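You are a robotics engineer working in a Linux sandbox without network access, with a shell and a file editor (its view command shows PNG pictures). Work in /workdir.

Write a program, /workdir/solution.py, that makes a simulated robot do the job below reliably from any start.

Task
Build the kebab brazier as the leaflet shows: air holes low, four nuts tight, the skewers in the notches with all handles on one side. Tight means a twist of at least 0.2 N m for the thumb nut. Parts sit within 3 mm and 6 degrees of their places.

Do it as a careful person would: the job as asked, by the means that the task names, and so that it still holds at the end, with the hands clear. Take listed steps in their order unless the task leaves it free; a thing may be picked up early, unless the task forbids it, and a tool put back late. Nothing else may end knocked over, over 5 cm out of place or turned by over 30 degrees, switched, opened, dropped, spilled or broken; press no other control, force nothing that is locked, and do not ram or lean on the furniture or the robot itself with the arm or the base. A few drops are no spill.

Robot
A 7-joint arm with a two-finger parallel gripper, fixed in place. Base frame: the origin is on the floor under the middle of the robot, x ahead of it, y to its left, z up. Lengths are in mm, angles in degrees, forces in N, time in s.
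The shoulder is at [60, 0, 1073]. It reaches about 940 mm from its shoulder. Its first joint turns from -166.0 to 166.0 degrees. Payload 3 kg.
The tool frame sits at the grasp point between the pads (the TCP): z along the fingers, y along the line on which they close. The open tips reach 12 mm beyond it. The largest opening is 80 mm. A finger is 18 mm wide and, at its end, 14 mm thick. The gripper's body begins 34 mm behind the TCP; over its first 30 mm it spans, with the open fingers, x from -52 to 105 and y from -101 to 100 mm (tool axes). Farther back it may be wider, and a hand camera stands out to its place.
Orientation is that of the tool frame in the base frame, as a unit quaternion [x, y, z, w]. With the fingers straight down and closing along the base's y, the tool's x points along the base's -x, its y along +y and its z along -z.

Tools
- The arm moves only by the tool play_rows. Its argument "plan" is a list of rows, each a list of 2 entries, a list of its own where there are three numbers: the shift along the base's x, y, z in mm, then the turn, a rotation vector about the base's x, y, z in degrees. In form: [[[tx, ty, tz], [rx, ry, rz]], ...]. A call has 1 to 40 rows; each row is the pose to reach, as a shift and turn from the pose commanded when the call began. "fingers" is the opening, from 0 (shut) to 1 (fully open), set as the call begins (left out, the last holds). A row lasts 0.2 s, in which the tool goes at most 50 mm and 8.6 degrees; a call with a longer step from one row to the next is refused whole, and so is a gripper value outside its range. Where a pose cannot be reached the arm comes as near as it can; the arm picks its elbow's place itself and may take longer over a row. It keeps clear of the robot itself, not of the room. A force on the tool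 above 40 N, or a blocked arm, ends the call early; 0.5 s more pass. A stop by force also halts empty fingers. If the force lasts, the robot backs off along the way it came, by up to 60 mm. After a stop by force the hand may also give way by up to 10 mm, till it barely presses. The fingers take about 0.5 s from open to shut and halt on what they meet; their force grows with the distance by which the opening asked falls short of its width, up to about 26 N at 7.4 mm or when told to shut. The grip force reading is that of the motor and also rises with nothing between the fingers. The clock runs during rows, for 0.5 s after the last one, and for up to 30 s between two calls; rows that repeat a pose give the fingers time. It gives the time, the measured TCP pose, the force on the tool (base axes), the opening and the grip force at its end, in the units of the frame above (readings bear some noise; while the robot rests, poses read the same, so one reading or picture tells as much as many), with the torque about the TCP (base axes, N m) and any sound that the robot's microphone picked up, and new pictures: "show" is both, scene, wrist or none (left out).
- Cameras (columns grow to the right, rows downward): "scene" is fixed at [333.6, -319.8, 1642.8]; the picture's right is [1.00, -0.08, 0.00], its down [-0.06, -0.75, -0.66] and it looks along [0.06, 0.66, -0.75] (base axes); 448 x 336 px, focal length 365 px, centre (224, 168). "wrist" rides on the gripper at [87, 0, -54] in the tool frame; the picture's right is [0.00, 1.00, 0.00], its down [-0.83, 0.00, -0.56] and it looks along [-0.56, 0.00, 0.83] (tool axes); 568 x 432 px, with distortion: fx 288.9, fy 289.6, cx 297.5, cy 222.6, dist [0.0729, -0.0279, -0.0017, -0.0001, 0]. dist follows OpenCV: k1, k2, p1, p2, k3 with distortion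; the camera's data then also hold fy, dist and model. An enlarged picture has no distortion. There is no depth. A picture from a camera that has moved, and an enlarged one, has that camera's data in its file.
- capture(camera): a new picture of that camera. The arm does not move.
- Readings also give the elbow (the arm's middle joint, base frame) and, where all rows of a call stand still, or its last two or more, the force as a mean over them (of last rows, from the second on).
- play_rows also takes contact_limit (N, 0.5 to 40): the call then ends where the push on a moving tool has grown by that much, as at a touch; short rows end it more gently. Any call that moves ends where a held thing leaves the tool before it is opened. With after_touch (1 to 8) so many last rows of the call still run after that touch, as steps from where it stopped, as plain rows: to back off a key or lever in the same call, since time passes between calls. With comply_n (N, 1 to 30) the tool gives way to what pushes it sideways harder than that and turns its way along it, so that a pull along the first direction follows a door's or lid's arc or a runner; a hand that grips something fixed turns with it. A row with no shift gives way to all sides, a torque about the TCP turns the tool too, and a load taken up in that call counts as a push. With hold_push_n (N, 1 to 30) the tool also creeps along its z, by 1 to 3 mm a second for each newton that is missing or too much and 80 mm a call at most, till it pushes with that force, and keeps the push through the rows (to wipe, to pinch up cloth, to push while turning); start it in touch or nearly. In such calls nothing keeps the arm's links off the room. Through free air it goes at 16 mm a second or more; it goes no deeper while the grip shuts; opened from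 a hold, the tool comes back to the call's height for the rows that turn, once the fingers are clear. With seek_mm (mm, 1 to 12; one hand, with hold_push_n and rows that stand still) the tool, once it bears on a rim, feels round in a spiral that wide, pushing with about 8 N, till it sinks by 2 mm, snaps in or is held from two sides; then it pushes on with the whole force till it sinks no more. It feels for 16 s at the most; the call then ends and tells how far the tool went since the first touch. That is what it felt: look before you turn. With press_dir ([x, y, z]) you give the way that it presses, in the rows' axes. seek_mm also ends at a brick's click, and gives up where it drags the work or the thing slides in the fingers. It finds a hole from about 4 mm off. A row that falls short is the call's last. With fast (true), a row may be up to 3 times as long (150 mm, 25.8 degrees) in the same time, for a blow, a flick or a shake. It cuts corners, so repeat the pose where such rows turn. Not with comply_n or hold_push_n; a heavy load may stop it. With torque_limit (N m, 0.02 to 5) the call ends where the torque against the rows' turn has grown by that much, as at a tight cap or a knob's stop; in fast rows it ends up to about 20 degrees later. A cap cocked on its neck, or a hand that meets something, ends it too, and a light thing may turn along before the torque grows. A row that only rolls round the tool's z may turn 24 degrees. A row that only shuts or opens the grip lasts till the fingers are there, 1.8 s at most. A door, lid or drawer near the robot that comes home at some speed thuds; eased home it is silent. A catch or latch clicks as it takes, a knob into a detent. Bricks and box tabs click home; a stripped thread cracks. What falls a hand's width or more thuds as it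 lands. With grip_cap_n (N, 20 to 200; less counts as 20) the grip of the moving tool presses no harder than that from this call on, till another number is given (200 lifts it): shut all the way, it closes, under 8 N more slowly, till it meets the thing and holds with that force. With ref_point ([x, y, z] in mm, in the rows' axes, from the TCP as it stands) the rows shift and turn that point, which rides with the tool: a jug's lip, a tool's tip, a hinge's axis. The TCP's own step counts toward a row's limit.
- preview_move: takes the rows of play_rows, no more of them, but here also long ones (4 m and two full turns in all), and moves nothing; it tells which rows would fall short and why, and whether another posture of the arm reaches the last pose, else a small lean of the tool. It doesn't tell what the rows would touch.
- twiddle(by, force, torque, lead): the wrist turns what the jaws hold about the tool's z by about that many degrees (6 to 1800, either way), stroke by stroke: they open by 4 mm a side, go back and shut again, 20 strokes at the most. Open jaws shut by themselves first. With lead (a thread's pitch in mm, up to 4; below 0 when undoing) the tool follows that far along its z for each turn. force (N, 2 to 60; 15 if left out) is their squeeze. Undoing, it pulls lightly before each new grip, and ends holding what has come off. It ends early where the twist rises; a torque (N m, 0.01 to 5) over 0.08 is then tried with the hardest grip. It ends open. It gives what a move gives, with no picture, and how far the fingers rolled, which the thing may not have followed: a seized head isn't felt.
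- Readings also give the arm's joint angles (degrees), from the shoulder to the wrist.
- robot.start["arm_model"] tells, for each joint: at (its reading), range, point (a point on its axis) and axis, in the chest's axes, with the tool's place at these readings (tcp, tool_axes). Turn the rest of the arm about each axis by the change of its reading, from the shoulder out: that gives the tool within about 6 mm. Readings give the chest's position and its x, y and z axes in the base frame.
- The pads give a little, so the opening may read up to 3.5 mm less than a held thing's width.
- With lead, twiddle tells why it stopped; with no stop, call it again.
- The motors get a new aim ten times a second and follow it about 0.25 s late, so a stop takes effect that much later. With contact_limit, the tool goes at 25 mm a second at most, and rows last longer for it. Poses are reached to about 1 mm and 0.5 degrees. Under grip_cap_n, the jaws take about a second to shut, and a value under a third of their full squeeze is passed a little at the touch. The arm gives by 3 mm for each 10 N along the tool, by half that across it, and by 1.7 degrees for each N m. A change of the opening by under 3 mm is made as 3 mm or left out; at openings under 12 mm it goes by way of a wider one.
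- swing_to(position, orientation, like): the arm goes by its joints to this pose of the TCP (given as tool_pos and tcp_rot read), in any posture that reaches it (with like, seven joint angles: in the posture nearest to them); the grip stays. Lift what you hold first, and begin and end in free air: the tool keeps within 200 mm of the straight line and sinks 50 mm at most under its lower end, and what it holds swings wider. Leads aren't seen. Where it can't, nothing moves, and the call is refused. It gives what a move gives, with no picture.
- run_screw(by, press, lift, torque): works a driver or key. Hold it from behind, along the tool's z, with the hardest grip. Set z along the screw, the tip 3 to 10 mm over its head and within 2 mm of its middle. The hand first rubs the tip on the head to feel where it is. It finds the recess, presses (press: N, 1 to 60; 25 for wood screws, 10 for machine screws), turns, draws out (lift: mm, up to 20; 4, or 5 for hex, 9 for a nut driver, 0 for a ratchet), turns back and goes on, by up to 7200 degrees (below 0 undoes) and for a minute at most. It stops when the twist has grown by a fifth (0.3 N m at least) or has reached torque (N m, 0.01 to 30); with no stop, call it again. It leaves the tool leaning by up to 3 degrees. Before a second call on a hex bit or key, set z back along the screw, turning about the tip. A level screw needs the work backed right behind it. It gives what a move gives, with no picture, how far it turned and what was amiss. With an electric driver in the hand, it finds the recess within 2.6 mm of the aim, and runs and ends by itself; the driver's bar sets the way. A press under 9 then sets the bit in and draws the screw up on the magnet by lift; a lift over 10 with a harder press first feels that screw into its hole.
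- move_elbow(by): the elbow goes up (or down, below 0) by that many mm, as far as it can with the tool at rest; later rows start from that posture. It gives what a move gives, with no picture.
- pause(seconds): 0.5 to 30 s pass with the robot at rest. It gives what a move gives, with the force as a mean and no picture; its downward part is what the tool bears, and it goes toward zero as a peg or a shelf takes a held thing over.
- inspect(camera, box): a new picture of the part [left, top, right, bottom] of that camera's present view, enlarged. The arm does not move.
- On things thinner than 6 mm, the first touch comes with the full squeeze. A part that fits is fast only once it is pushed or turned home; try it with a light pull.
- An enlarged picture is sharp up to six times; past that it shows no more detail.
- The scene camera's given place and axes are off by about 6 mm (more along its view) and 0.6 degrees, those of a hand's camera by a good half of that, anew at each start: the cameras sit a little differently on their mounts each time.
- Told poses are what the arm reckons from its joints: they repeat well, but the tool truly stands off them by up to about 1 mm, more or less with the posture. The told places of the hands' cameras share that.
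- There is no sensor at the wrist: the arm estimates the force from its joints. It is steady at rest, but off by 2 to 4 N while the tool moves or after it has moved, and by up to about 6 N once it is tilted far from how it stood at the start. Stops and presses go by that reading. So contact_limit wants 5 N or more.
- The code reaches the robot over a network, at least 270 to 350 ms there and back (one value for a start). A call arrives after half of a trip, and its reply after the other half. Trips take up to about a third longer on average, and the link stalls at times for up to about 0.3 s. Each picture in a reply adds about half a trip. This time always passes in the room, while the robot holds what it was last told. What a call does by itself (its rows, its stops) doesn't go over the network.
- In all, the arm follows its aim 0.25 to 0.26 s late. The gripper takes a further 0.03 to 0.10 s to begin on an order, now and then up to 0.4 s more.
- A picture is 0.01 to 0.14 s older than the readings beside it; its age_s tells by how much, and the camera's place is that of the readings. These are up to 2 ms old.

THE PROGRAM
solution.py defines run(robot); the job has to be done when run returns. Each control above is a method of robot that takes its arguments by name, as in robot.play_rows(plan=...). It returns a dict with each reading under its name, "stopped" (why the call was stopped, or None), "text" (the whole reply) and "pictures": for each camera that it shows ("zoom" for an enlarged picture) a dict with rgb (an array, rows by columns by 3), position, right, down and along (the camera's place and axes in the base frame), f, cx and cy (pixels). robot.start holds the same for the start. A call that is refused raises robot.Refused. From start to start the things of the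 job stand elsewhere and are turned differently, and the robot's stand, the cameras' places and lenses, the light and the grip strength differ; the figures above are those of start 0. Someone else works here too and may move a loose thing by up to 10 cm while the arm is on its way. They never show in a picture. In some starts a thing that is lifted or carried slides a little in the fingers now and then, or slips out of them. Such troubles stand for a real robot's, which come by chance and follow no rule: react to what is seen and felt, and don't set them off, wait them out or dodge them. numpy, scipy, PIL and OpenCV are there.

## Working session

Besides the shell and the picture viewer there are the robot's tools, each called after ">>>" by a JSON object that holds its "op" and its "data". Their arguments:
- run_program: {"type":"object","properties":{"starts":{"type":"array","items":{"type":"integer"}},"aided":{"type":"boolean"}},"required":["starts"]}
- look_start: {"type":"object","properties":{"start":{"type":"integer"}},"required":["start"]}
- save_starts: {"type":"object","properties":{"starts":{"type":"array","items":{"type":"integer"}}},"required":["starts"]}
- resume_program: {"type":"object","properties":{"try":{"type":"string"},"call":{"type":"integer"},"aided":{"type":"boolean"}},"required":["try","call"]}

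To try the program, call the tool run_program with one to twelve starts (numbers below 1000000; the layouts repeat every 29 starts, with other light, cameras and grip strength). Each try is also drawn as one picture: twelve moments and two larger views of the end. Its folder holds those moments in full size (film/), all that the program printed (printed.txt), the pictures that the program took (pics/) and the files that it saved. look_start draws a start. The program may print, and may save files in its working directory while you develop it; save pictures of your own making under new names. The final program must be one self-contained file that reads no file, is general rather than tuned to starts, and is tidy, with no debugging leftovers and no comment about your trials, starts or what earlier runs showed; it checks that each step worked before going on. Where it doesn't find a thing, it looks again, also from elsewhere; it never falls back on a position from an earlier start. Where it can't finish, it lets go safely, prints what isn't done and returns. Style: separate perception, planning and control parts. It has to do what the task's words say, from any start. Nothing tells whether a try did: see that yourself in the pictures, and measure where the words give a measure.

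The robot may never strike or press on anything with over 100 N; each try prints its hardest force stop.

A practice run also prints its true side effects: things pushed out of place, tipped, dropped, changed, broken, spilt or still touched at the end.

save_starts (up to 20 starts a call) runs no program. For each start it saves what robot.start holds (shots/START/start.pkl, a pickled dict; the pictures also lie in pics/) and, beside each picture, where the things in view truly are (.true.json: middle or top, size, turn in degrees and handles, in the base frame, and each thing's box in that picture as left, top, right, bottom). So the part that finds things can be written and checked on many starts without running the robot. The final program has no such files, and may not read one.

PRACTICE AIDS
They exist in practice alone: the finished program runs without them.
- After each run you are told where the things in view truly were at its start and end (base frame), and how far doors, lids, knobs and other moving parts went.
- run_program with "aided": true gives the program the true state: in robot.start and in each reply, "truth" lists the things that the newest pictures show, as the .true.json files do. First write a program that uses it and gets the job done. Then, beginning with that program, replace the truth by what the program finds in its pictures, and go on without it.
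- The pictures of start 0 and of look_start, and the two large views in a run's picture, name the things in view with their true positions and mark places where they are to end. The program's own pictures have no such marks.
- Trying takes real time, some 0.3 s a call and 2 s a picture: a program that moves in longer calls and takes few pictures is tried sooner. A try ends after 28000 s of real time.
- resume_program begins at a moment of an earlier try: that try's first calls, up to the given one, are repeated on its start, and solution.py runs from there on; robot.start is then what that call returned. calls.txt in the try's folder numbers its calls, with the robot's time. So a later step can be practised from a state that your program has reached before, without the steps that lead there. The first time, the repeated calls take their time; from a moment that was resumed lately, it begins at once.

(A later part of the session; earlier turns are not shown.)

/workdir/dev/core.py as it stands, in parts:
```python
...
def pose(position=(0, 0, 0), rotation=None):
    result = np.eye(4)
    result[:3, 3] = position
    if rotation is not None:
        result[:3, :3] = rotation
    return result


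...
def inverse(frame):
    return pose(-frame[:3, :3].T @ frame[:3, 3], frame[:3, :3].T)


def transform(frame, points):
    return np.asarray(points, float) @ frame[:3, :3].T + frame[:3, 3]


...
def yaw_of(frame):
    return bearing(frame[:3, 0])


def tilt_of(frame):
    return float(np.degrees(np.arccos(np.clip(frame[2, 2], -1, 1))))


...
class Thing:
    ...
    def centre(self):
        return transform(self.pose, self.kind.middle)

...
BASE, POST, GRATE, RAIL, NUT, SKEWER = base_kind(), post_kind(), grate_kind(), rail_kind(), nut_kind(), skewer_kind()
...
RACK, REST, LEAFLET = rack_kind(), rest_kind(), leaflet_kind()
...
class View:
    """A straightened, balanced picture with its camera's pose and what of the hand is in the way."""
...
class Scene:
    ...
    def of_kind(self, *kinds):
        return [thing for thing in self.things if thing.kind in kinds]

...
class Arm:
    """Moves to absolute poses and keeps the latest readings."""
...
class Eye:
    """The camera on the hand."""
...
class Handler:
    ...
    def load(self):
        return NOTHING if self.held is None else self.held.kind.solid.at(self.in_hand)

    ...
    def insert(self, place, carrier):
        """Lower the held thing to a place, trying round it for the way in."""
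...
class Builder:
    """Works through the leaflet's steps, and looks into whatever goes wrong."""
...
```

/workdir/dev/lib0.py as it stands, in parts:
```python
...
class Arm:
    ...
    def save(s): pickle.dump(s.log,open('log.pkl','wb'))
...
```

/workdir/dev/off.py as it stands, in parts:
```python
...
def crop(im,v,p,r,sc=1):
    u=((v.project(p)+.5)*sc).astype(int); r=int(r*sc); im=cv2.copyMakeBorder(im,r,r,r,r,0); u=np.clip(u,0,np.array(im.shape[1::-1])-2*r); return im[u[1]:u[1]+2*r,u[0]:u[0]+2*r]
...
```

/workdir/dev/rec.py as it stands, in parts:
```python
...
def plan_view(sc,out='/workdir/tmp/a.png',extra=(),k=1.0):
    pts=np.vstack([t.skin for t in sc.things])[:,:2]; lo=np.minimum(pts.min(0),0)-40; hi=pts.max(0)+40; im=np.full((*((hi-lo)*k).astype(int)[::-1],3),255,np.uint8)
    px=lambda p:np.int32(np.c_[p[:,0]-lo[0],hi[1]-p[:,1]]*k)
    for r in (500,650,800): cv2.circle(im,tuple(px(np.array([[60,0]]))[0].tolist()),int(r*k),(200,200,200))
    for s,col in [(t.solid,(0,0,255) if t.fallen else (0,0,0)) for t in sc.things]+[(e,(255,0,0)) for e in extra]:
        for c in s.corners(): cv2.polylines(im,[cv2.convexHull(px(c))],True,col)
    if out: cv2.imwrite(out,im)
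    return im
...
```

>>> {"op": "run_program", "data": {"starts": [280,281,282,283,284,285,286,287,288,289]}}

```text
start 280: the program ran to its end; ended at 1673 s after 595 calls; force stops 0; side effects: none; picture: runs/064_start280/film.png
truly, at the start (base frame, mm): corner post middle [402.0, 411.0, 771.0], turned -27.0 degrees; corner post middle [456.0, 288.0, 771.0], turned 173.0 degrees; corner post middle [781.0, 355.0, 771.0], turned -75.0 degrees; corner post middle [471.0, 349.0, 771.0], turned -28.0 degrees; long plate middle [420.0, 666.0, 775.0], turned -58.0 degrees; short plate middle [350.0, 698.0, 775.0], turned -58.0 degrees; notched rail middle [175.0, 487.0, 749.0], turned -44.0 degrees; long plate middle [455.0, 689.0, 775.0], turned -58.0 degrees; short plate middle [418.0, 590.0, 775.0], turned -58.0 degrees; notched rail middle [250.0, 485.0, 749.0], turned -41.0 degrees; coal grate middle [298.0, 575.0, 766.0], turned -53.0 degrees; short skewer middle [733.0, 221.0, 764.0], turned -45.0 degrees; short skewer middle [764.0, 190.0, 764.0], turned -45.0 degrees; short skewer middle [837.0, 184.0, 764.0], turned 135.0 degrees; short skewer middle [826.0, 128.0, 764.0], turned -45.0 degrees; short skewer middle [850.0, 25.0, 746.0], turned -50.0 degrees
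truly, at the end (base frame, mm): corner post middle [472.0, 423.0, 789.0], turned -135.0 degrees; corner post middle [549.0, 500.0, 789.0], turned -136.0 degrees; corner post middle [712.0, 338.0, 789.0], turned 135.0 degrees; corner post middle [635.0, 260.0, 789.0], turned -46.0 degrees; long plate middle [554.0, 341.0, 788.0], turned -45.0 degrees; short plate middle [510.0, 462.0, 788.0], turned 45.0 degrees; notched rail middle [553.0, 341.0, 829.0], turned -45.0 degrees; long plate middle [630.0, 419.0, 788.0], turned -45.0 degrees; short plate middle [674.0, 300.0, 788.0], turned -135.0 degrees; notched rail middle [631.0, 419.0, 829.0], turned -45.0 degrees; coal grate middle [592.0, 380.0, 784.0], turned -45.0 degrees; short skewer middle [549.0, 391.0, 829.0], turned -45.0 degrees; short skewer middle [522.0, 418.0, 829.0], turned -45.0 degrees; short skewer middle [628.0, 309.0, 829.0], turned -45.0 degrees; short skewer middle [576.0, 364.0, 829.0], turned -45.0 degrees; short skewer middle [602.0, 338.0, 829.0], turned -45.0 degrees

start 281: the program ran to its end; ended at 1571 s after 551 calls; force stops 0; side effects: none; picture: runs/064_start281/film.png
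truly, at the start (base frame, mm): corner post middle [271.0, 325.0, 771.0], turned 154.0 degrees; corner post middle [413.0, 212.0, 771.0], turned -109.0 degrees; corner post middle [308.0, 391.0, 771.0], turned 18.0 degrees; corner post middle [397.0, 652.0, 771.0], turned 43.0 degrees; long plate middle [269.0, 749.0, 775.0], turned -32.0 degrees; short plate middle [193.0, 748.0, 775.0], turned -32.0 degrees; notched rail middle [95.0, 509.0, 749.0], turned -41.0 degrees; long plate middle [292.0, 785.0, 775.0], turned -32.0 degrees; short plate middle [301.0, 680.0, 775.0], turned -32.0 degrees; notched rail middle [91.0, 588.0, 749.0], turned -47.0 degrees; coal grate middle [162.0, 643.0, 766.0], turned -42.0 degrees; short skewer middle [625.0, 351.0, 764.0], turned -50.0 degrees; short skewer middle [716.0, 358.0, 765.0], turned 129.0 degrees; short skewer middle [537.0, 118.0, 746.0], turned -130.0 degrees; short skewer middle [773.0, 97.0, 746.0], turned -51.0 degrees; short skewer middle [737.0, 216.0, 764.0], turned -50.0 degrees
truly, at the end (base frame, mm): corner post middle [330.0, 494.0, 789.0], turned -45.0 degrees; corner post middle [492.0, 331.0, 789.0], turned -135.0 degrees; corner post middle [571.0, 409.0, 789.0], turned 135.0 degrees; corner post middle [408.0, 571.0, 789.0], turned 45.0 degrees; long plate middle [411.0, 412.0, 788.0], turned -45.0 degrees; short plate middle [370.0, 533.0, 788.0], turned 45.0 degrees; notched rail middle [490.0, 490.0, 829.0], turned -45.0 degrees; long plate middle [489.0, 490.0, 788.0], turned -45.0 degrees; short plate middle [532.0, 370.0, 788.0], turned -135.0 degrees; notched rail middle [412.0, 412.0, 829.0], turned -45.0 degrees; coal grate middle [450.0, 451.0, 784.0], turned -45.0 degrees;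 short skewer middle [461.0, 408.0, 829.0], turned -45.0 degrees; short skewer middle [435.0, 435.0, 829.0], turned -45.0 degrees; short skewer middle [407.0, 461.0, 829.0], turned -45.0 degrees; short skewer middle [488.0, 381.0, 829.0], turned -45.0 degrees; short skewer middle [380.0, 488.0, 829.0], turned -45.0 degrees

start 282: the program ran to its end; ended at 2121 s after 749 calls; force stops 0; side effects: none; picture: runs/064_start282/film.png
truly, at the start (base frame, mm): corner post middle [283.0, 289.0, 771.0], turned 85.0 degrees; corner post middle [353.0, 257.0, 771.0], turned 9.0 degrees; corner post middle [445.0, 278.0, 771.0], turned 133.0 degrees; corner post middle [456.0, 182.0, 771.0], turned 109.0 degrees; long plate middle [336.0, 694.0, 775.0], turned -29.0 degrees; short plate middle [259.0, 688.0, 775.0], turned -29.0 degrees; notched rail middle [121.0, 458.0, 749.0], turned -46.0 degrees; long plate middle [356.0, 730.0, 775.0], turned -29.0 degrees; short plate middle [372.0, 626.0, 775.0], turned -29.0 degrees; notched rail middle [159.0, 500.0, 749.0], turned -48.0 degrees; coal grate middle [249.0, 561.0, 766.0], turned -45.0 degrees; short skewer middle [680.0, 231.0, 764.0], turned -49.0 degrees; short skewer middle [669.0, 301.0, 746.0], turned -47.0 degrees; short skewer middle [580.0, 40.0, 746.0], turned -138.0 degrees; short skewer middle [793.0, -6.0, 746.0], turned -54.0 degrees; short skewer middle [803.0, 216.0, 765.0], turned -67.0 degrees
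truly, at the end (base frame, mm): corner post middle [564.0, 259.0, 789.0], turned 44.0 degrees; corner post middle [479.0, 501.0, 789.0], turned -135.0 degrees; corner post middle [642.0, 338.0, 789.0], turned 45.0 degrees; long plate middle [483.0, 341.0, 788.0], turned -45.0 degrees; short plate middle [440.0, 461.0, 788.0], turned 45.0 degrees; notched rail middle [483.0, 342.0, 829.0], turned -45.0 degrees; long plate middle [560.0, 419.0, 788.0], turned -45.0 degrees; short plate middle [605.0, 299.0, 788.0], turned -135.0 degrees; notched rail middle [561.0, 420.0, 829.0], turned -45.0 degrees; coal grate middle [523.0, 380.0, 784.0], turned -45.0 degrees; short skewer middle [560.0, 311.0, 829.0], turned -45.0 degrees; short skewer middle [669.0, 301.0, 746.0], turned -47.0 degrees; short skewer middle [479.0, 392.0, 829.0], turned -45.0 degrees; short skewer middle [505.0, 365.0, 829.0], turned -45.0 degrees; short skewer middle [452.0, 417.0, 829.0], turned -45.0 degrees; thumb nut middle [479.0, 500.0, 840.0], turned -119.0 degrees
Not done: no skewer can be taken.
1 skewer(s) not in place

start 283: the program ran to its end; ended at 1629 s after 580 calls; force stops 0; side effects: none; picture: runs/064_start283/film.png
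truly, at the start (base frame, mm): corner post middle [368.0, 243.0, 771.0], turned -116.0 degrees; corner post middle [451.0, 257.0, 771.0], turned -151.0 degrees; corner post middle [629.0, 456.0, 771.0], turned 146.0 degrees; corner post middle [402.0, 309.0, 771.0], turned 140.0 degrees; long plate middle [404.0, 599.0, 775.0], turned -28.0 degrees; short plate middle [328.0, 592.0, 775.0], turned -28.0 degrees; notched rail middle [156.0, 437.0, 749.0], turned -41.0 degrees; long plate middle [424.0, 636.0, 775.0], turned -28.0 degrees; short plate middle [441.0, 532.0, 775.0], turned -28.0 degrees; notched rail middle [237.0, 442.0, 749.0], turned -48.0 degrees; coal grate middle [289.0, 502.0, 766.0], turned -46.0 degrees; short skewer middle [696.0, 225.0, 746.0], turned -45.0 degrees; short skewer middle [740.0, 148.0, 764.0], turned -54.0 degrees; short skewer middle [865.0, 26.0, 746.0], turned 134.0 degrees; short skewer middle [820.0, 129.0, 764.0], turned 144.0 degrees; short skewer middle [838.0, 79.0, 764.0], turned -45.0 degrees
truly, at the end (base frame, mm): corner post middle [436.0, 387.0, 789.0], turned -45.0 degrees; corner post middle [597.0, 224.0, 789.0], turned 135.0 degrees; corner post middle [676.0, 301.0, 789.0], turned 135.0 degrees; corner post middle [513.0, 465.0, 789.0], turned 135.0 degrees; long plate middle [517.0, 306.0, 788.0], turned -45.0 degrees; short plate middle [474.0, 426.0, 788.0], turned 45.0 degrees; notched rail middle [517.0, 306.0, 829.0], turned -45.0 degrees; long plate middle [595.0, 383.0, 788.0], turned -45.0 degrees; short plate middle [637.0, 264.0, 788.0], turned 45.0 degrees; notched rail middle [595.0, 383.0, 829.0], turned -45.0 degrees; coal grate middle [556.0, 345.0, 784.0], turned -45.0 degrees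; short skewer middle [591.0, 274.0, 829.0], turned -45.0 degrees; short skewer middle [485.0, 382.0, 829.0], turned -45.0 degrees; short skewer middle [564.0, 301.0, 829.0], turned -45.0 degrees; short skewer middle [538.0, 327.0, 829.0], turned -45.0 degrees; short skewer middle [512.0, 354.0, 829.0], turned -45.0 degrees

start 284: the program ran to its end; ended at 1882 s after 694 calls; force stops 0; side effects: none; picture: runs/064_start284/film.png
truly, at the start (base frame, mm): corner post middle [471.0, 201.0, 771.0], turned -179.0 degrees; corner post middle [400.0, 282.0, 771.0], turned -105.0 degrees; corner post middle [616.0, 522.0, 771.0], turned -152.0 degrees; corner post middle [541.0, 219.0, 771.0], turned -151.0 degrees; long plate middle [430.0, 686.0, 775.0], turned -39.0 degrees; short plate middle [354.0, 694.0, 775.0], turned -39.0 degrees; notched rail middle [174.0, 474.0, 749.0], turned -49.0 degrees; long plate middle [457.0, 719.0, 775.0], turned -39.0 degrees; short plate middle [453.0, 613.0, 775.0], turned -39.0 degrees; notched rail middle [184.0, 561.0, 749.0], turned -45.0 degrees; coal grate middle [273.0, 588.0, 766.0], turned -41.0 degrees; short skewer middle [417.0, 351.0, 746.0], turned -144.0 degrees; short skewer middle [661.0, 72.0, 746.0], turned 48.0 degrees; short skewer middle [815.0, 231.0, 764.0], turned 125.0 degrees; short skewer middle [878.0, 91.0, 746.0], turned 122.0 degrees; short skewer middle [814.0, 173.0, 764.0], turned -55.0 degrees
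truly, at the end (base frame, mm): corner post middle [599.0, 296.0, 789.0], turned -45.0 degrees; corner post middle [436.0, 458.0, 789.0], turned -135.0 degrees; corner post middle [514.0, 536.0, 789.0], turned 45.0 degrees; corner post middle [677.0, 373.0, 789.0], turned 133.0 degrees; long plate middle [518.0, 377.0, 788.0], turned -45.0 degrees; short plate middle [475.0, 497.0, 788.0], turned 45.0 degrees; notched rail middle [595.0, 455.0, 829.0], turned -45.0 degrees; long plate middle [595.0, 455.0, 788.0], turned 135.0 degrees; short plate middle [639.0, 335.0, 788.0], turned 45.0 degrees; notched rail middle [518.0, 377.0, 829.0], turned -45.0 degrees; coal grate middle [557.0, 417.0, 784.0], turned -45.0 degrees; short skewer middle [485.0, 453.0, 829.0], turned -45.0 degrees; short skewer middle [567.0, 374.0, 829.0], turned -45.0 degrees; short skewer middle [539.0, 399.0, 829.0], turned -45.0 degrees; short skewer middle [511.0, 426.0, 829.0], turned -45.0 degrees; short skewer middle [594.0, 347.0, 829.0], turned -45.0 degrees

start 285: the program ran to its end; ended at 1572 s after 558 calls; force stops 0; side effects: none; picture: runs/064_start285/film.png
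truly, at the start (base frame, mm): corner post middle [418.0, 235.0, 771.0], turned 92.0 degrees; corner post middle [457.0, 291.0, 771.0], turned 145.0 degrees; corner post middle [417.0, 513.0, 771.0], turned 2.0 degrees; corner post middle [336.0, 397.0, 771.0], turned 77.0 degrees; long plate middle [322.0, 634.0, 775.0], turned -44.0 degrees; short plate middle [247.0, 649.0, 775.0], turned -44.0 degrees; notched rail middle [193.0, 364.0, 749.0], turned -46.0 degrees; long plate middle [351.0, 664.0, 775.0], turned -44.0 degrees; short plate middle [338.0, 560.0, 775.0], turned -44.0 degrees; notched rail middle [141.0, 497.0, 749.0], turned 141.0 degrees; coal grate middle [240.0, 545.0, 766.0], turned -45.0 degrees; short skewer middle [664.0, 180.0, 764.0], turned -41.0 degrees; short skewer middle [698.0, 151.0, 764.0], turned -41.0 degrees; short skewer middle [731.0, 122.0, 764.0], turned -41.0 degrees; short skewer middle [764.0, 93.0, 764.0], turned -41.0 degrees; short skewer middle [784.0, 12.0, 757.0], turned -28.0 degrees
truly, at the end (base frame, mm): corner post middle [564.0, 260.0, 789.0], turned -45.0 degrees; corner post middle [642.0, 338.0, 789.0], turned -135.0 degrees; corner post middle [478.0, 500.0, 789.0], turned 45.0 degrees; corner post middle [401.0, 422.0, 789.0], turned 45.0 degrees; long plate middle [482.0, 341.0, 788.0], turned -45.0 degrees; short plate middle [440.0, 461.0, 788.0], turned -135.0 degrees; notched rail middle [561.0, 419.0, 829.0], turned -45.0 degrees; long plate middle [560.0, 419.0, 788.0], turned -45.0 degrees; short plate middle [603.0, 299.0, 788.0], turned -135.0 degrees; notched rail middle [483.0, 341.0, 829.0], turned 135.0 degrees; coal grate middle [521.0, 380.0, 784.0], turned -45.0 degrees; short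 skewer middle [451.0, 417.0, 829.0], turned -45.0 degrees; short skewer middle [478.0, 390.0, 829.0], turned -45.0 degrees; short skewer middle [505.0, 364.0, 829.0], turned -45.0 degrees; short skewer middle [532.0, 337.0, 829.0], turned -45.0 degrees; short skewer middle [558.0, 310.0, 829.0], turned -45.0 degrees

start 286: the program ran to its end; ended at 1764 s after 624 calls; force stops 0; side effects: none; picture: runs/064_start286/film.png
truly, at the start (base frame, mm): corner post middle [311.0, 410.0, 771.0], turned -169.0 degrees; corner post middle [484.0, 349.0, 771.0], turned 110.0 degrees; corner post middle [405.0, 301.0, 771.0], turned 62.0 degrees; corner post middle [442.0, 240.0, 771.0], turned -153.0 degrees; long plate middle [343.0, 784.0, 775.0], turned -40.0 degrees; short plate middle [267.0, 793.0, 775.0], turned -40.0 degrees; notched rail middle [105.0, 525.0, 749.0], turned -46.0 degrees; long plate middle [371.0, 816.0, 775.0], turned -40.0 degrees; short plate middle [365.0, 711.0, 775.0], turned -40.0 degrees; notched rail middle [134.0, 579.0, 749.0], turned 141.0 degrees; coal grate middle [224.0, 664.0, 766.0], turned -65.0 degrees; short skewer middle [736.0, 256.0, 764.0], turned 144.0 degrees; short skewer middle [578.0, 564.0, 746.0], turned 36.0 degrees; short skewer middle [825.0, 181.0, 746.0], turned -29.0 degrees; short skewer middle [632.0, 381.0, 746.0], turned -44.0 degrees; short skewer middle [751.0, 203.0, 764.0], turned -45.0 degrees
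truly, at the end (base frame, mm): corner post middle [443.0, 607.0, 789.0], turned 45.0 degrees; corner post middle [607.0, 444.0, 789.0], turned -44.0 degrees; corner post middle [366.0, 528.0, 789.0], turned -44.0 degrees; corner post middle [529.0, 366.0, 789.0], turned 133.0 degrees; long plate middle [448.0, 448.0, 788.0], turned -45.0 degrees; short plate middle [405.0, 568.0, 788.0], turned -135.0 degrees; notched rail middle [447.0, 448.0, 829.0], turned -45.0 degrees; long plate middle [525.0, 525.0, 788.0], turned -45.0 degrees; short plate middle [568.0, 406.0, 788.0], turned -135.0 degrees; notched rail middle [525.0, 525.0, 829.0], turned 135.0 degrees; coal grate middle [486.0, 486.0, 784.0], turned -45.0 degrees; short skewer middle [443.0, 497.0, 829.0], turned -45.0 degrees; short skewer middle [416.0, 525.0, 829.0], turned -45.0 degrees; short skewer middle [496.0, 444.0, 829.0], turned -45.0 degrees; short skewer middle [523.0, 418.0, 829.0], turned -45.0 degrees; short skewer middle [469.0, 470.0, 829.0], turned -45.0 degrees

start 287: the program ran to its end; ended at 1837 s after 676 calls; force stops 0; side effects: none; picture: runs/064_start287/film.png
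truly, at the start (base frame, mm): corner post middle [561.0, 253.0, 771.0], turned 115.0 degrees; corner post middle [659.0, 160.0, 771.0], turned -37.0 degrees; corner post middle [425.0, 465.0, 771.0], turned -81.0 degrees; corner post middle [553.0, 118.0, 771.0], turned -47.0 degrees; long plate middle [408.0, 663.0, 775.0], turned -56.0 degrees; short plate middle [338.0, 693.0, 775.0], turned -56.0 degrees; notched rail middle [216.0, 438.0, 749.0], turned -43.0 degrees; long plate middle [443.0, 687.0, 775.0], turned -56.0 degrees; short plate middle [409.0, 587.0, 775.0], turned -56.0 degrees; notched rail middle [246.0, 504.0, 749.0], turned -44.0 degrees; coal grate middle [311.0, 544.0, 766.0], turned -45.0 degrees; short skewer middle [765.0, 282.0, 764.0], turned -51.0 degrees; short skewer middle [793.0, 248.0, 764.0], turned -51.0 degrees; short skewer middle [821.0, 214.0, 764.0], turned -51.0 degrees; short skewer middle [921.0, 101.0, 750.0], turned 17.0 degrees; short skewer middle [716.0, 16.0, 746.0], turned -137.0 degrees
truly, at the end (base frame, mm): corner post middle [713.0, 338.0, 789.0], turned -45.0 degrees; corner post middle [472.0, 423.0, 789.0], turned 45.0 degrees; corner post middle [549.0, 501.0, 789.0], turned 135.0 degrees; corner post middle [635.0, 261.0, 789.0], turned -45.0 degrees; long plate middle [554.0, 341.0, 788.0], turned -45.0 degrees; short plate middle [511.0, 461.0, 788.0], turned 45.0 degrees; notched rail middle [632.0, 420.0, 829.0], turned -45.0 degrees; long plate middle [631.0, 420.0, 788.0], turned -45.0 degrees; short plate middle [675.0, 300.0, 788.0], turned -135.0 degrees; notched rail middle [553.0, 342.0, 829.0], turned -45.0 degrees; coal grate middle [593.0, 380.0, 784.0], turned -45.0 degrees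; short skewer middle [602.0, 338.0, 829.0], turned -45.0 degrees; short skewer middle [550.0, 392.0, 829.0], turned -45.0 degrees; short skewer middle [522.0, 418.0, 829.0], turned -45.0 degrees; short skewer middle [919.0, 100.0, 750.0], turned 18.0 degrees; short skewer middle [576.0, 366.0, 829.0], turned -45.0 degrees
Not done: no skewer can be taken.
1 skewer(s) not in place

start 288: the program ran to its end; ended at 1825 s after 706 calls; force stops 0; side effects: none; picture: runs/064_start288/film.png
truly, at the start (base frame, mm): corner post middle [441.0, 460.0, 771.0], turned 52.0 degrees; corner post middle [638.0, 556.0, 771.0], turned 120.0 degrees; corner post middle [551.0, 280.0, 771.0], turned 131.0 degrees; corner post middle [410.0, 517.0, 771.0], turned 136.0 degrees; long plate middle [448.0, 717.0, 775.0], turned -48.0 degrees; short plate middle [374.0, 736.0, 775.0], turned -48.0 degrees; notched rail middle [236.0, 497.0, 749.0], turned -51.0 degrees; long plate middle [479.0, 745.0, 775.0], turned -48.0 degrees; short plate middle [460.0, 641.0, 775.0], turned -48.0 degrees; notched rail middle [252.0, 556.0, 749.0], turned -45.0 degrees; coal grate middle [321.0, 642.0, 766.0], turned -35.0 degrees; short skewer middle [746.0, 298.0, 764.0], turned -43.0 degrees; short skewer middle [622.0, 251.0, 746.0], turned 132.0 degrees; short skewer middle [877.0, 91.0, 746.0], turned -40.0 degrees; short skewer middle [843.0, 208.0, 764.0], turned -43.0 degrees; short skewer middle [876.0, 178.0, 764.0], turned -43.0 degrees
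truly, at the end (base frame, mm): corner post middle [550.0, 572.0, 789.0], turned -46.0 degrees; corner post middle [713.0, 409.0, 789.0], turned -137.0 degrees; corner post middle [636.0, 331.0, 789.0], turned 45.0 degrees; corner post middle [473.0, 494.0, 789.0], turned 47.0 degrees; long plate middle [554.0, 413.0, 788.0], turned -45.0 degrees; short plate middle [511.0, 534.0, 788.0], turned -135.0 degrees; notched rail middle [554.0, 412.0, 829.0], turned -45.0 degrees; long plate middle [631.0, 491.0, 788.0], turned -45.0 degrees; short plate middle [674.0, 371.0, 788.0], turned -134.0 degrees; notched rail middle [633.0, 490.0, 829.0], turned -45.0 degrees; coal grate middle [593.0, 452.0, 784.0], turned -45.0 degrees; short skewer middle [577.0, 435.0, 829.0], turned -45.0 degrees; short skewer middle [629.0, 381.0, 829.0], turned -45.0 degrees; short skewer middle [603.0, 408.0, 829.0], turned -45.0 degrees; short skewer middle [523.0, 488.0, 829.0], turned -45.0 degrees; short skewer middle [550.0, 462.0, 829.0], turned -45.0 degrees

start 289: the program ran to its end; ended at 1957 s after 791 calls; force stops 0; side effects: none; picture: runs/064_start289/film.png
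truly, at the start (base frame, mm): corner post middle [453.0, 320.0, 771.0], turned -23.0 degrees; corner post middle [418.0, 376.0, 771.0], turned 50.0 degrees; corner post middle [541.0, 606.0, 771.0], turned -143.0 degrees; corner post middle [353.0, 412.0, 771.0], turned -7.0 degrees; long plate middle [274.0, 785.0, 775.0], turned -33.0 degrees; short plate middle [197.0, 784.0, 775.0], turned -33.0 degrees; notched rail middle [103.0, 559.0, 749.0], turned -41.0 degrees; long plate middle [297.0, 820.0, 775.0], turned -33.0 degrees; short plate middle [305.0, 715.0, 775.0], turned -33.0 degrees; notched rail middle [164.0, 575.0, 749.0], turned -44.0 degrees; coal grate middle [237.0, 608.0, 766.0], turned -42.0 degrees; short skewer middle [648.0, 333.0, 764.0], turned -45.0 degrees; short skewer middle [679.0, 302.0, 764.0], turned -45.0 degrees; short skewer middle [710.0, 270.0, 764.0], turned -45.0 degrees; short skewer middle [595.0, 356.0, 746.0], turned 132.0 degrees; short skewer middle [823.0, 219.0, 758.0], turned 125.0 degrees
truly, at the end (base frame, mm): corner post middle [528.0, 365.0, 789.0], turned -45.0 degrees; corner post middle [606.0, 443.0, 789.0], turned 136.0 degrees; corner post middle [444.0, 607.0, 789.0], turned 44.0 degrees; corner post middle [366.0, 529.0, 789.0], turned -136.0 degrees; long plate middle [446.0, 447.0, 788.0], turned -45.0 degrees; short plate middle [406.0, 568.0, 788.0], turned -135.0 degrees; notched rail middle [447.0, 448.0, 829.0], turned -45.0 degrees; long plate middle [525.0, 525.0, 788.0], turned -45.0 degrees; short plate middle [568.0, 404.0, 788.0], turned -135.0 degrees; notched rail middle [525.0, 525.0, 829.0], turned -45.0 degrees; coal grate middle [486.0, 486.0, 784.0], turned -45.0 degrees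; short skewer middle [469.0, 470.0, 829.0], turned -45.0 degrees; short skewer middle [416.0, 524.0, 829.0], turned -45.0 degrees; short skewer middle [443.0, 497.0, 829.0], turned -45.0 degrees; short skewer middle [494.0, 443.0, 829.0], turned -46.0 degrees; short skewer middle [521.0, 416.0, 829.0], turned -46.0 degrees
```

>>> {"op": "save_starts", "data": {"starts": [282,287]}}

```text
shots/282: start.pkl, pics/000_scene.true.json, pics/000_wrist.true.json
shots/287: start.pkl, pics/000_scene.true.json, pics/000_wrist.true.json
```

```bash
cd /workdir; cat src/75_survey.py; sed -n 272,298p src/60_planner.py; cat tmp/p1.py | head -40; for s in 282 287; do ls runs/064_start$s/pics/*wrist.png | sed 's/.*\///;s/_wrist.png//' | sort -n | tail -50 | tr '\n' ' '; echo; done; cat runs/064_start282/pics/$(ls runs/064_start282/pics | grep json | sed -n 5p)
```

```text
# ----------------------------------------------------------------------------
# Control: the first look over the table
# ----------------------------------------------------------------------------

Station = namedtuple("Station", "aside radius yaw pitch")
FIRST_STATIONS = [[Station(aside, 600, 180, 17) for aside in group]
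                  for group in ((20, 0, -20), (-45, 45), (70, -70), (-95, 95))]
MAIN_STATIONS = [Station(-46, 610, 180, 17), Station(-20, 480, 180, 25), Station(20, 480, 180, 25),
                 Station(44, 600, 180, 17), Station(24, 720, 335, 22), Station(-24, 720, 335, 22)]
SPARE_STATIONS = [Station(-55, 720, 300, 22), Station(-55, 460, 180, 25), Station(0, 440, 180, 28),
                  Station(55, 460, 180, 25), Station(50, 720, 300, 22), Station(0, 720, 335, 22)]


class Surveyor:
    """Looks the table over, calibrates the hand's camera and builds the scene."""

    HEIGHT = 330.0

    def __init__(self, robot, arm, eye):
        self.robot = robot
        self.arm = arm
        self.eye = eye
        self.kinematics = arm.kinematics

    def visit(self, tools):
        shots = []
        for tool in tools:
            if self.kinematics.solve(tool) is not None:
                self.arm.swing(tool)
                shots.append(self.eye.shoot())
        return shots

    def station_poses(self, stations, centre):
        middle = self.kinematics.azimuth(centre)
        foot = np.r_[self.kinematics.shoulder[:2], centre[2] + self.HEIGHT]
        return [downward(foot + radius * heading(middle + aside), middle + aside + yaw, pitch)
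                for aside, radius, yaw, pitch in stations]

    def seek_base(self):
        centre = work_centre(self.robot.start["pictures"]["scene"])
        if centre is None:
            centre = np.r_[self.arm.pose[:2, 3], np.mean(TABLE_HEIGHTS)]
        shots, under_shoulder = [], np.r_[centre[:2], self.kinematics.shoulder[2] - self.HEIGHT]
        for stations in FIRST_STATIONS:
            shots += self.visit(self.station_poses(stations, under_shoulder))
            self.eye.balance = table_balance([shot.picture for shot in shots], centre)
            pads = pad_view(shots, self.eye.balance)
            self.eye.correction = inverse(pads.told) @ pads.pose
            base = find_base([self.eye.view(shot) for shot in shots], centre)
            if base is not None:
                return shots, base
        raise Setback("the base is nowhere to be seen")

    def survey(self):
        if self.arm.opening < Arm.FULL_OPENING - 2:
            self.arm.set_opening(Arm.FULL_OPENING)
        shots, base = self.seek_base()
        centre = base[:3, 3]
        azimuth = self.kinematics.azimuth(centre)
        shots += self.visit(self.station_poses(MAIN_STATIONS, centre))
        shots += self.visit([downward(centre + (0, 0, 255) + 20 * heading(azimuth + yaw), azimuth + yaw, 14)
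                             for yaw in (345, 270, 180, 95)])
        self.eye.balance = table_balance([shot.picture for shot in shots], centre)
        views = [self.eye.view(shot) for shot in shots]
        self.eye.correction, base = calibrate(views, pad_view(shots, self.eye.balance), shots[0], base)
        scene = Scene(max(BASE.twins(base), key=lambda twin: twin[:3, 1] @ heading(azimuth)))
        scene.take_stock(views)
        if scene.missing():
            shots = self.visit(self.station_poses(SPARE_STATIONS, centre))
            views += [self.eye.view(shot) for shot in shots]
            scene.take_stock(views)
        if scene.missing():
            scene.take_stock(views, 0.6)
        if RACK in scene.missing():
            raise Setback("the rack of plates is nowhere to be seen")
        scene.ground = find_ground(views, scene)
        scene.lost = [Thing(kind, scene.base.pose) for kind in scene.missing() if kind in STEPS
                      for _ in range(STOCK[kind] - len(scene.of_kind(kind)))]
        return scene
            grip = Grip(inverse(thing.pose) @ tool, 0, abs(pitch) / 5, False, 2.5)
            picks.append((grip, self.try_hold(thing.kind, thing.pose, grip, around, [0])))
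        return sorted(((grip, pick) for grip, pick in picks if pick), key=lambda entry: entry[0].cost + entry[1].cost)

    def drags(self, thing):
        """The ways to slide a thing with the fingertips onto open table where the hand can take it, the short first."""
        chart, rest, picks = TableMap(self.scene, thing), Obstacles(self.scene, thing), self.presses(thing)
        lying = laid_down(self.scene, thing.kind, thing.pose)
        footprint, gliding = spread_out(transform(lying, thing.kind.skin), 30), thing.solid.at(shift(z=5))
        leeway = min(rest.gap(gliding, with_table=False) - 1, 2)
        for length, way in product((25, 45, 70, 100, 140, 190, 250), range(0, 360, 15)) if picks else ():
            pulls = [pose(step * heading(yaw_of(lying) + way)) for step in spaced(0, length, 12)]
            if (chart.room(transform(pulls[-1], footprint)).min() < 10
                    or any(rest.gap(gliding.at(pull), with_table=False) < leeway for pull in pulls)):
                continue
            outcome = Thing(thing.kind, pulls[-1] @ lying)
            outcome.fallen = True
            onward = self.supposing([thing], [outcome]).prospect(outcome)
            for grip, pick in picks if onward < np.inf else ():
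                holds = (self.try_hold(thing.kind, pull @ thing.pose, grip, rest, [0]) for pull in pulls[::-2])
                place = next(holds)
                if place and all(holds):
                    yield Plan(DRAG, thing, grip, pick, place, outcome, grip.cost + pick.cost + onward + length / 10)
                    break

    def dragging(self, thing):
        return min(islice(self.drags(thing), 8), default=None, key=lambda plan: plan.cost)
import sys; sys.path.insert(0,'/workdir/dev')
from off import *
KINDS={k.name:k for k in list(STOCK)+[LONG_PLATE,SHORT_PLATE]}
def mkscene(s):
    c,b,B,T,st=pickle.load(open(f'/workdir/tmp/scene{s}.pkl','rb'))
    sc=Scene(B); rack=None
    for n,p in T[1:]:
        sc.things.append(Thing(KINDS[n],p,rack if 'plate' in n else None))
        if n=='rack': rack=sc.things[-1]
    feet=np.vstack([t.skin for t in sc.things]); sc.ground=cv2.convexHull(np.float32(feet[feet[:,2]<sc.table+12,:2]))[:,0]
    return sc,st
def gd(g): return '(x%d y%d r%d p%d)'%(g.tool[0,3],round(yaw_of(g.tool)),round(np.degrees(np.arcsin(g.tool[2,1]))),round(np.degrees(np.arcsin(g.tool[2,0]))))
def pitch(t): return round(np.degrees(np.arctan2(t[2,0],-t[2,2])))
def pd(p): return '%s %s w%d p%d r%d>p%d r%d t%d c%.0f'%(p.action,p.thing.kind.name,p.grip.width,pitch(p.pick.tool),roll_of(p.pick.tool),pitch(p.place.tool),roll_of(p.place.tool),tilt_of(p.place.frame),p.cost)
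def after(pl,p):
    if p.action is TOW: pl.scene.move(pl.scene.rack,p.place.frame@inverse(p.pick.frame)@pl.scene.rack.pose); return pl
    p.outcome.tight=True
    return pl.supposing([p.thing],[p.outcome])
def simulate(sc,k,steps=STEPS):
    pl=Planner(k,sc); out=[]; bad=[]
    for i,kind in enumerate(steps):
        o=[]
        for it in range(30):
            if not pl.is_open(kind): break
            p=pl.next_move(kind)
            if p is None:
                o.append('NONE %s'%[transform(inverse(sc.base.pose),t.pose[:3,3]).round().tolist()+[int(k.radius(t.centre))] for t in pl.scene.loose(kind)]); bad+=pl.scene.loose(kind)
                pl=pl.supposing(pl.scene.loose(kind),[Thing(kind,x,sc.base) for x in pl.free_seats(kind)]); break
            pl=after(pl,p)
            if p.action is not SEAT or p.cost>20: o.append(pd(p))
        if o: out.append(kind.name[:5]+': '+', '.join(o))
    return out,bad
if __name__=='__main__':
  for s in sys.argv[1:]:
    sc,st=mkscene(s); t0=time.time(); out,bad=simulate(sc,Kinematics(st))
    print(s,'%.0fs'%(time.time()-t0),' | '.join(out),flush=True)
600 602 613 616 618 626 634 637 639 650 653 655 663 669 672 674 682 694 698 700 708 720 723 725 733 739 743 746 750 753 756 759 762 765 768 771 774 777 781 784 787 790 793 796 799 802 805 808 811 814 
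541 547 550 553 561 567 570 572 580 592 595 597 608 620 623 625 633 636 639 642 646 648 653 656 659 662 665 668 671 674 677 680 683 686 690 693 696 699 702 705 708 711 714 717 720 723 726 729 732 735 
{"position": [572.6, 143.7, 1150.2], "right": [-0.2745, 0.9616, -0.001], "down": [0.9187, 0.2626, 0.295], "along": [0.2839, 0.0801, -0.9555], "f": 288.9, "cx": 297.5, "cy": 222.6, "fy": 289.6, "dist": [0.0729, -0.0279, -0.0017, -0.0001, 0], "model": "radial", "age_s": 0.122}
```

```bash
cd /workdir; cat > tmp/r1.py <<'E'
import sys,time,json,glob; sys.path.insert(0,'/workdir/dev')
from rec import *
s=sys.argv[1]; d=f'/workdir/runs/064_start{s}'; start=pickle.load(open(f'/workdir/shots/{s}/start.pkl','rb'))
F=sorted((g for g in glob.glob(d+'/pics/*_wrist.png') if '/000_' not in g),key=lambda g:int(g.split('/')[-1].split('_')[0]))
def pic(f): return dict(json.load(open(f[:-4]+'.json')),rgb=np.array(Image.open(f).convert('RGB')))
class Fake:
    Refused=KeyError
    def __init__(s): s.start=start; s.i=0; s.rep=dict(start)
    def swing_to(s,position,orientation,like):
        c=pic(F[s.i]); cam=View(c).told; t=cam@inverse(mount); t[:3,3]=position
        s.rep=dict(s.rep,tool_pos=position,tcp_rot=Rotation.from_matrix(t[:3,:3]).as_quat()); s.rep['joint angles']=like; return s.rep
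    def pause(s,**k): return s.rep
    def capture(s,camera): s.i+=1; return dict(pictures=dict(wrist=pic(F[s.i-1])))
r=Fake(); mount=Eye(r,Arm(r)).mount; b=Builder(r); sc=b.scene
st=dict(things=[(t.kind.name,t.pose.copy(),t.carrier and t.carrier.kind.name) for t in sc.things],lost=[],extra=[dict(fallen=t.fallen,tight=t.tight,home=t.home) for t in sc.things],ground=sc.ground,table=sc.table,corr=b.eye.correction,bal=b.eye.balance,mount=mount)
pickle.dump(st,open(d+'/state0.pkl','wb')); pickle.dump(dict(start=start),open(d+'/rec.pkl','wb'))
Bi=inverse(sc.base.pose); print(s,r.i,[t.kind.name for t in sc.lost])
for t in sc.of_kind(SKEWER,REST): print(t.kind.name,t.centre.round(),transform(Bi,t.centre).round(),round(yaw_of(Bi@t.pose)),round(tilt_of(t.pose)))
plan_view(sc,f'/workdir/tmp/pv{s}.png',k=0.7)
sys.path.insert(0,'/workdir/tmp'); sys.argv=sys.argv[:1]; import p6
print(p6.sim(b.planner))
E
export OMP_NUM_THREADS=1; (python3 tmp/r1.py 282 > tmp/o1 2>&1 & python3 tmp/r1.py 287 > tmp/o2 2>&1; wait); cat tmp/o1 tmp/o2; python3 - <<'E'
from PIL import Image
W=Image.new('RGB',(1800,1250),'white')
for i,(s,ns) in enumerate(((282,(733,739,746,753)),(287,(633,639,646,656)))):
    W.paste(Image.open(f'/workdir/tmp/pv{s}.png').resize((600,600)),(0,620*i))
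    for j,n in enumerate(ns): W.paste(Image.open(f'/workdir/runs/064_start{s}/pics/{n}_wrist.png').resize((400,304)),(620+400*(j%2),620*i+304*(j//2)))
W.crop((0,0,1420,1250)).save('/workdir/tmp/a.png')
E
```

```text
282 13 []
skewer rest [750. 170. 750.] [310.  12.  11.] 175 0
skewer [803. 215. 763.] [315.  82.  24.] 68 0
skewer [580.  39. 745.] [ 282. -200.    6.] -3 2
skewer [669. 300. 745.] [161.  47.   6.] 88 2
skewer [794.  -6. 745.] [465. -81.   6.] 82 2
skewer [680. 230. 763.] [218.   5.  24.] 86 0
['skewe: drag skewer w0 p30 r0>p30 r0 t1 c57 [161.  47.]->[185.  53.] 16s, seat skewer w5 p8 r0>p6 r0 t0 c34']
287 13 []
skewer rest [834. 219. 751.] [284.  57.  11.] 174 0
skewer [822. 213. 765.] [279.  43.  24.] 84 0
skewer [766. 281. 765.] [192.  52.  24.] 85 0
skewer [794. 247. 765.] [235.  47.  24.] 84 0
skewer [716.  15. 746.] [ 345. -171.    6.] -2 2
skewer [922. 100. 746.] [430.  35.   6.] 151 2
['short: park skewer w16 p13 r0>p15 r0 t1 c12 [192.  52.]->[-544. -151.]', 'nut: park nut w26 p21 r0>p21 r0 t0 c4 [-132. -111.]->[-187. -167.]', 'skewe: drag skewer w0 p-30 r0>p-30 r0 t1 c57 [430.  35.]->[ 434. -105.] 4s, seat skewer w5 p-4 r0>p-6 r0 t0 c21']
```

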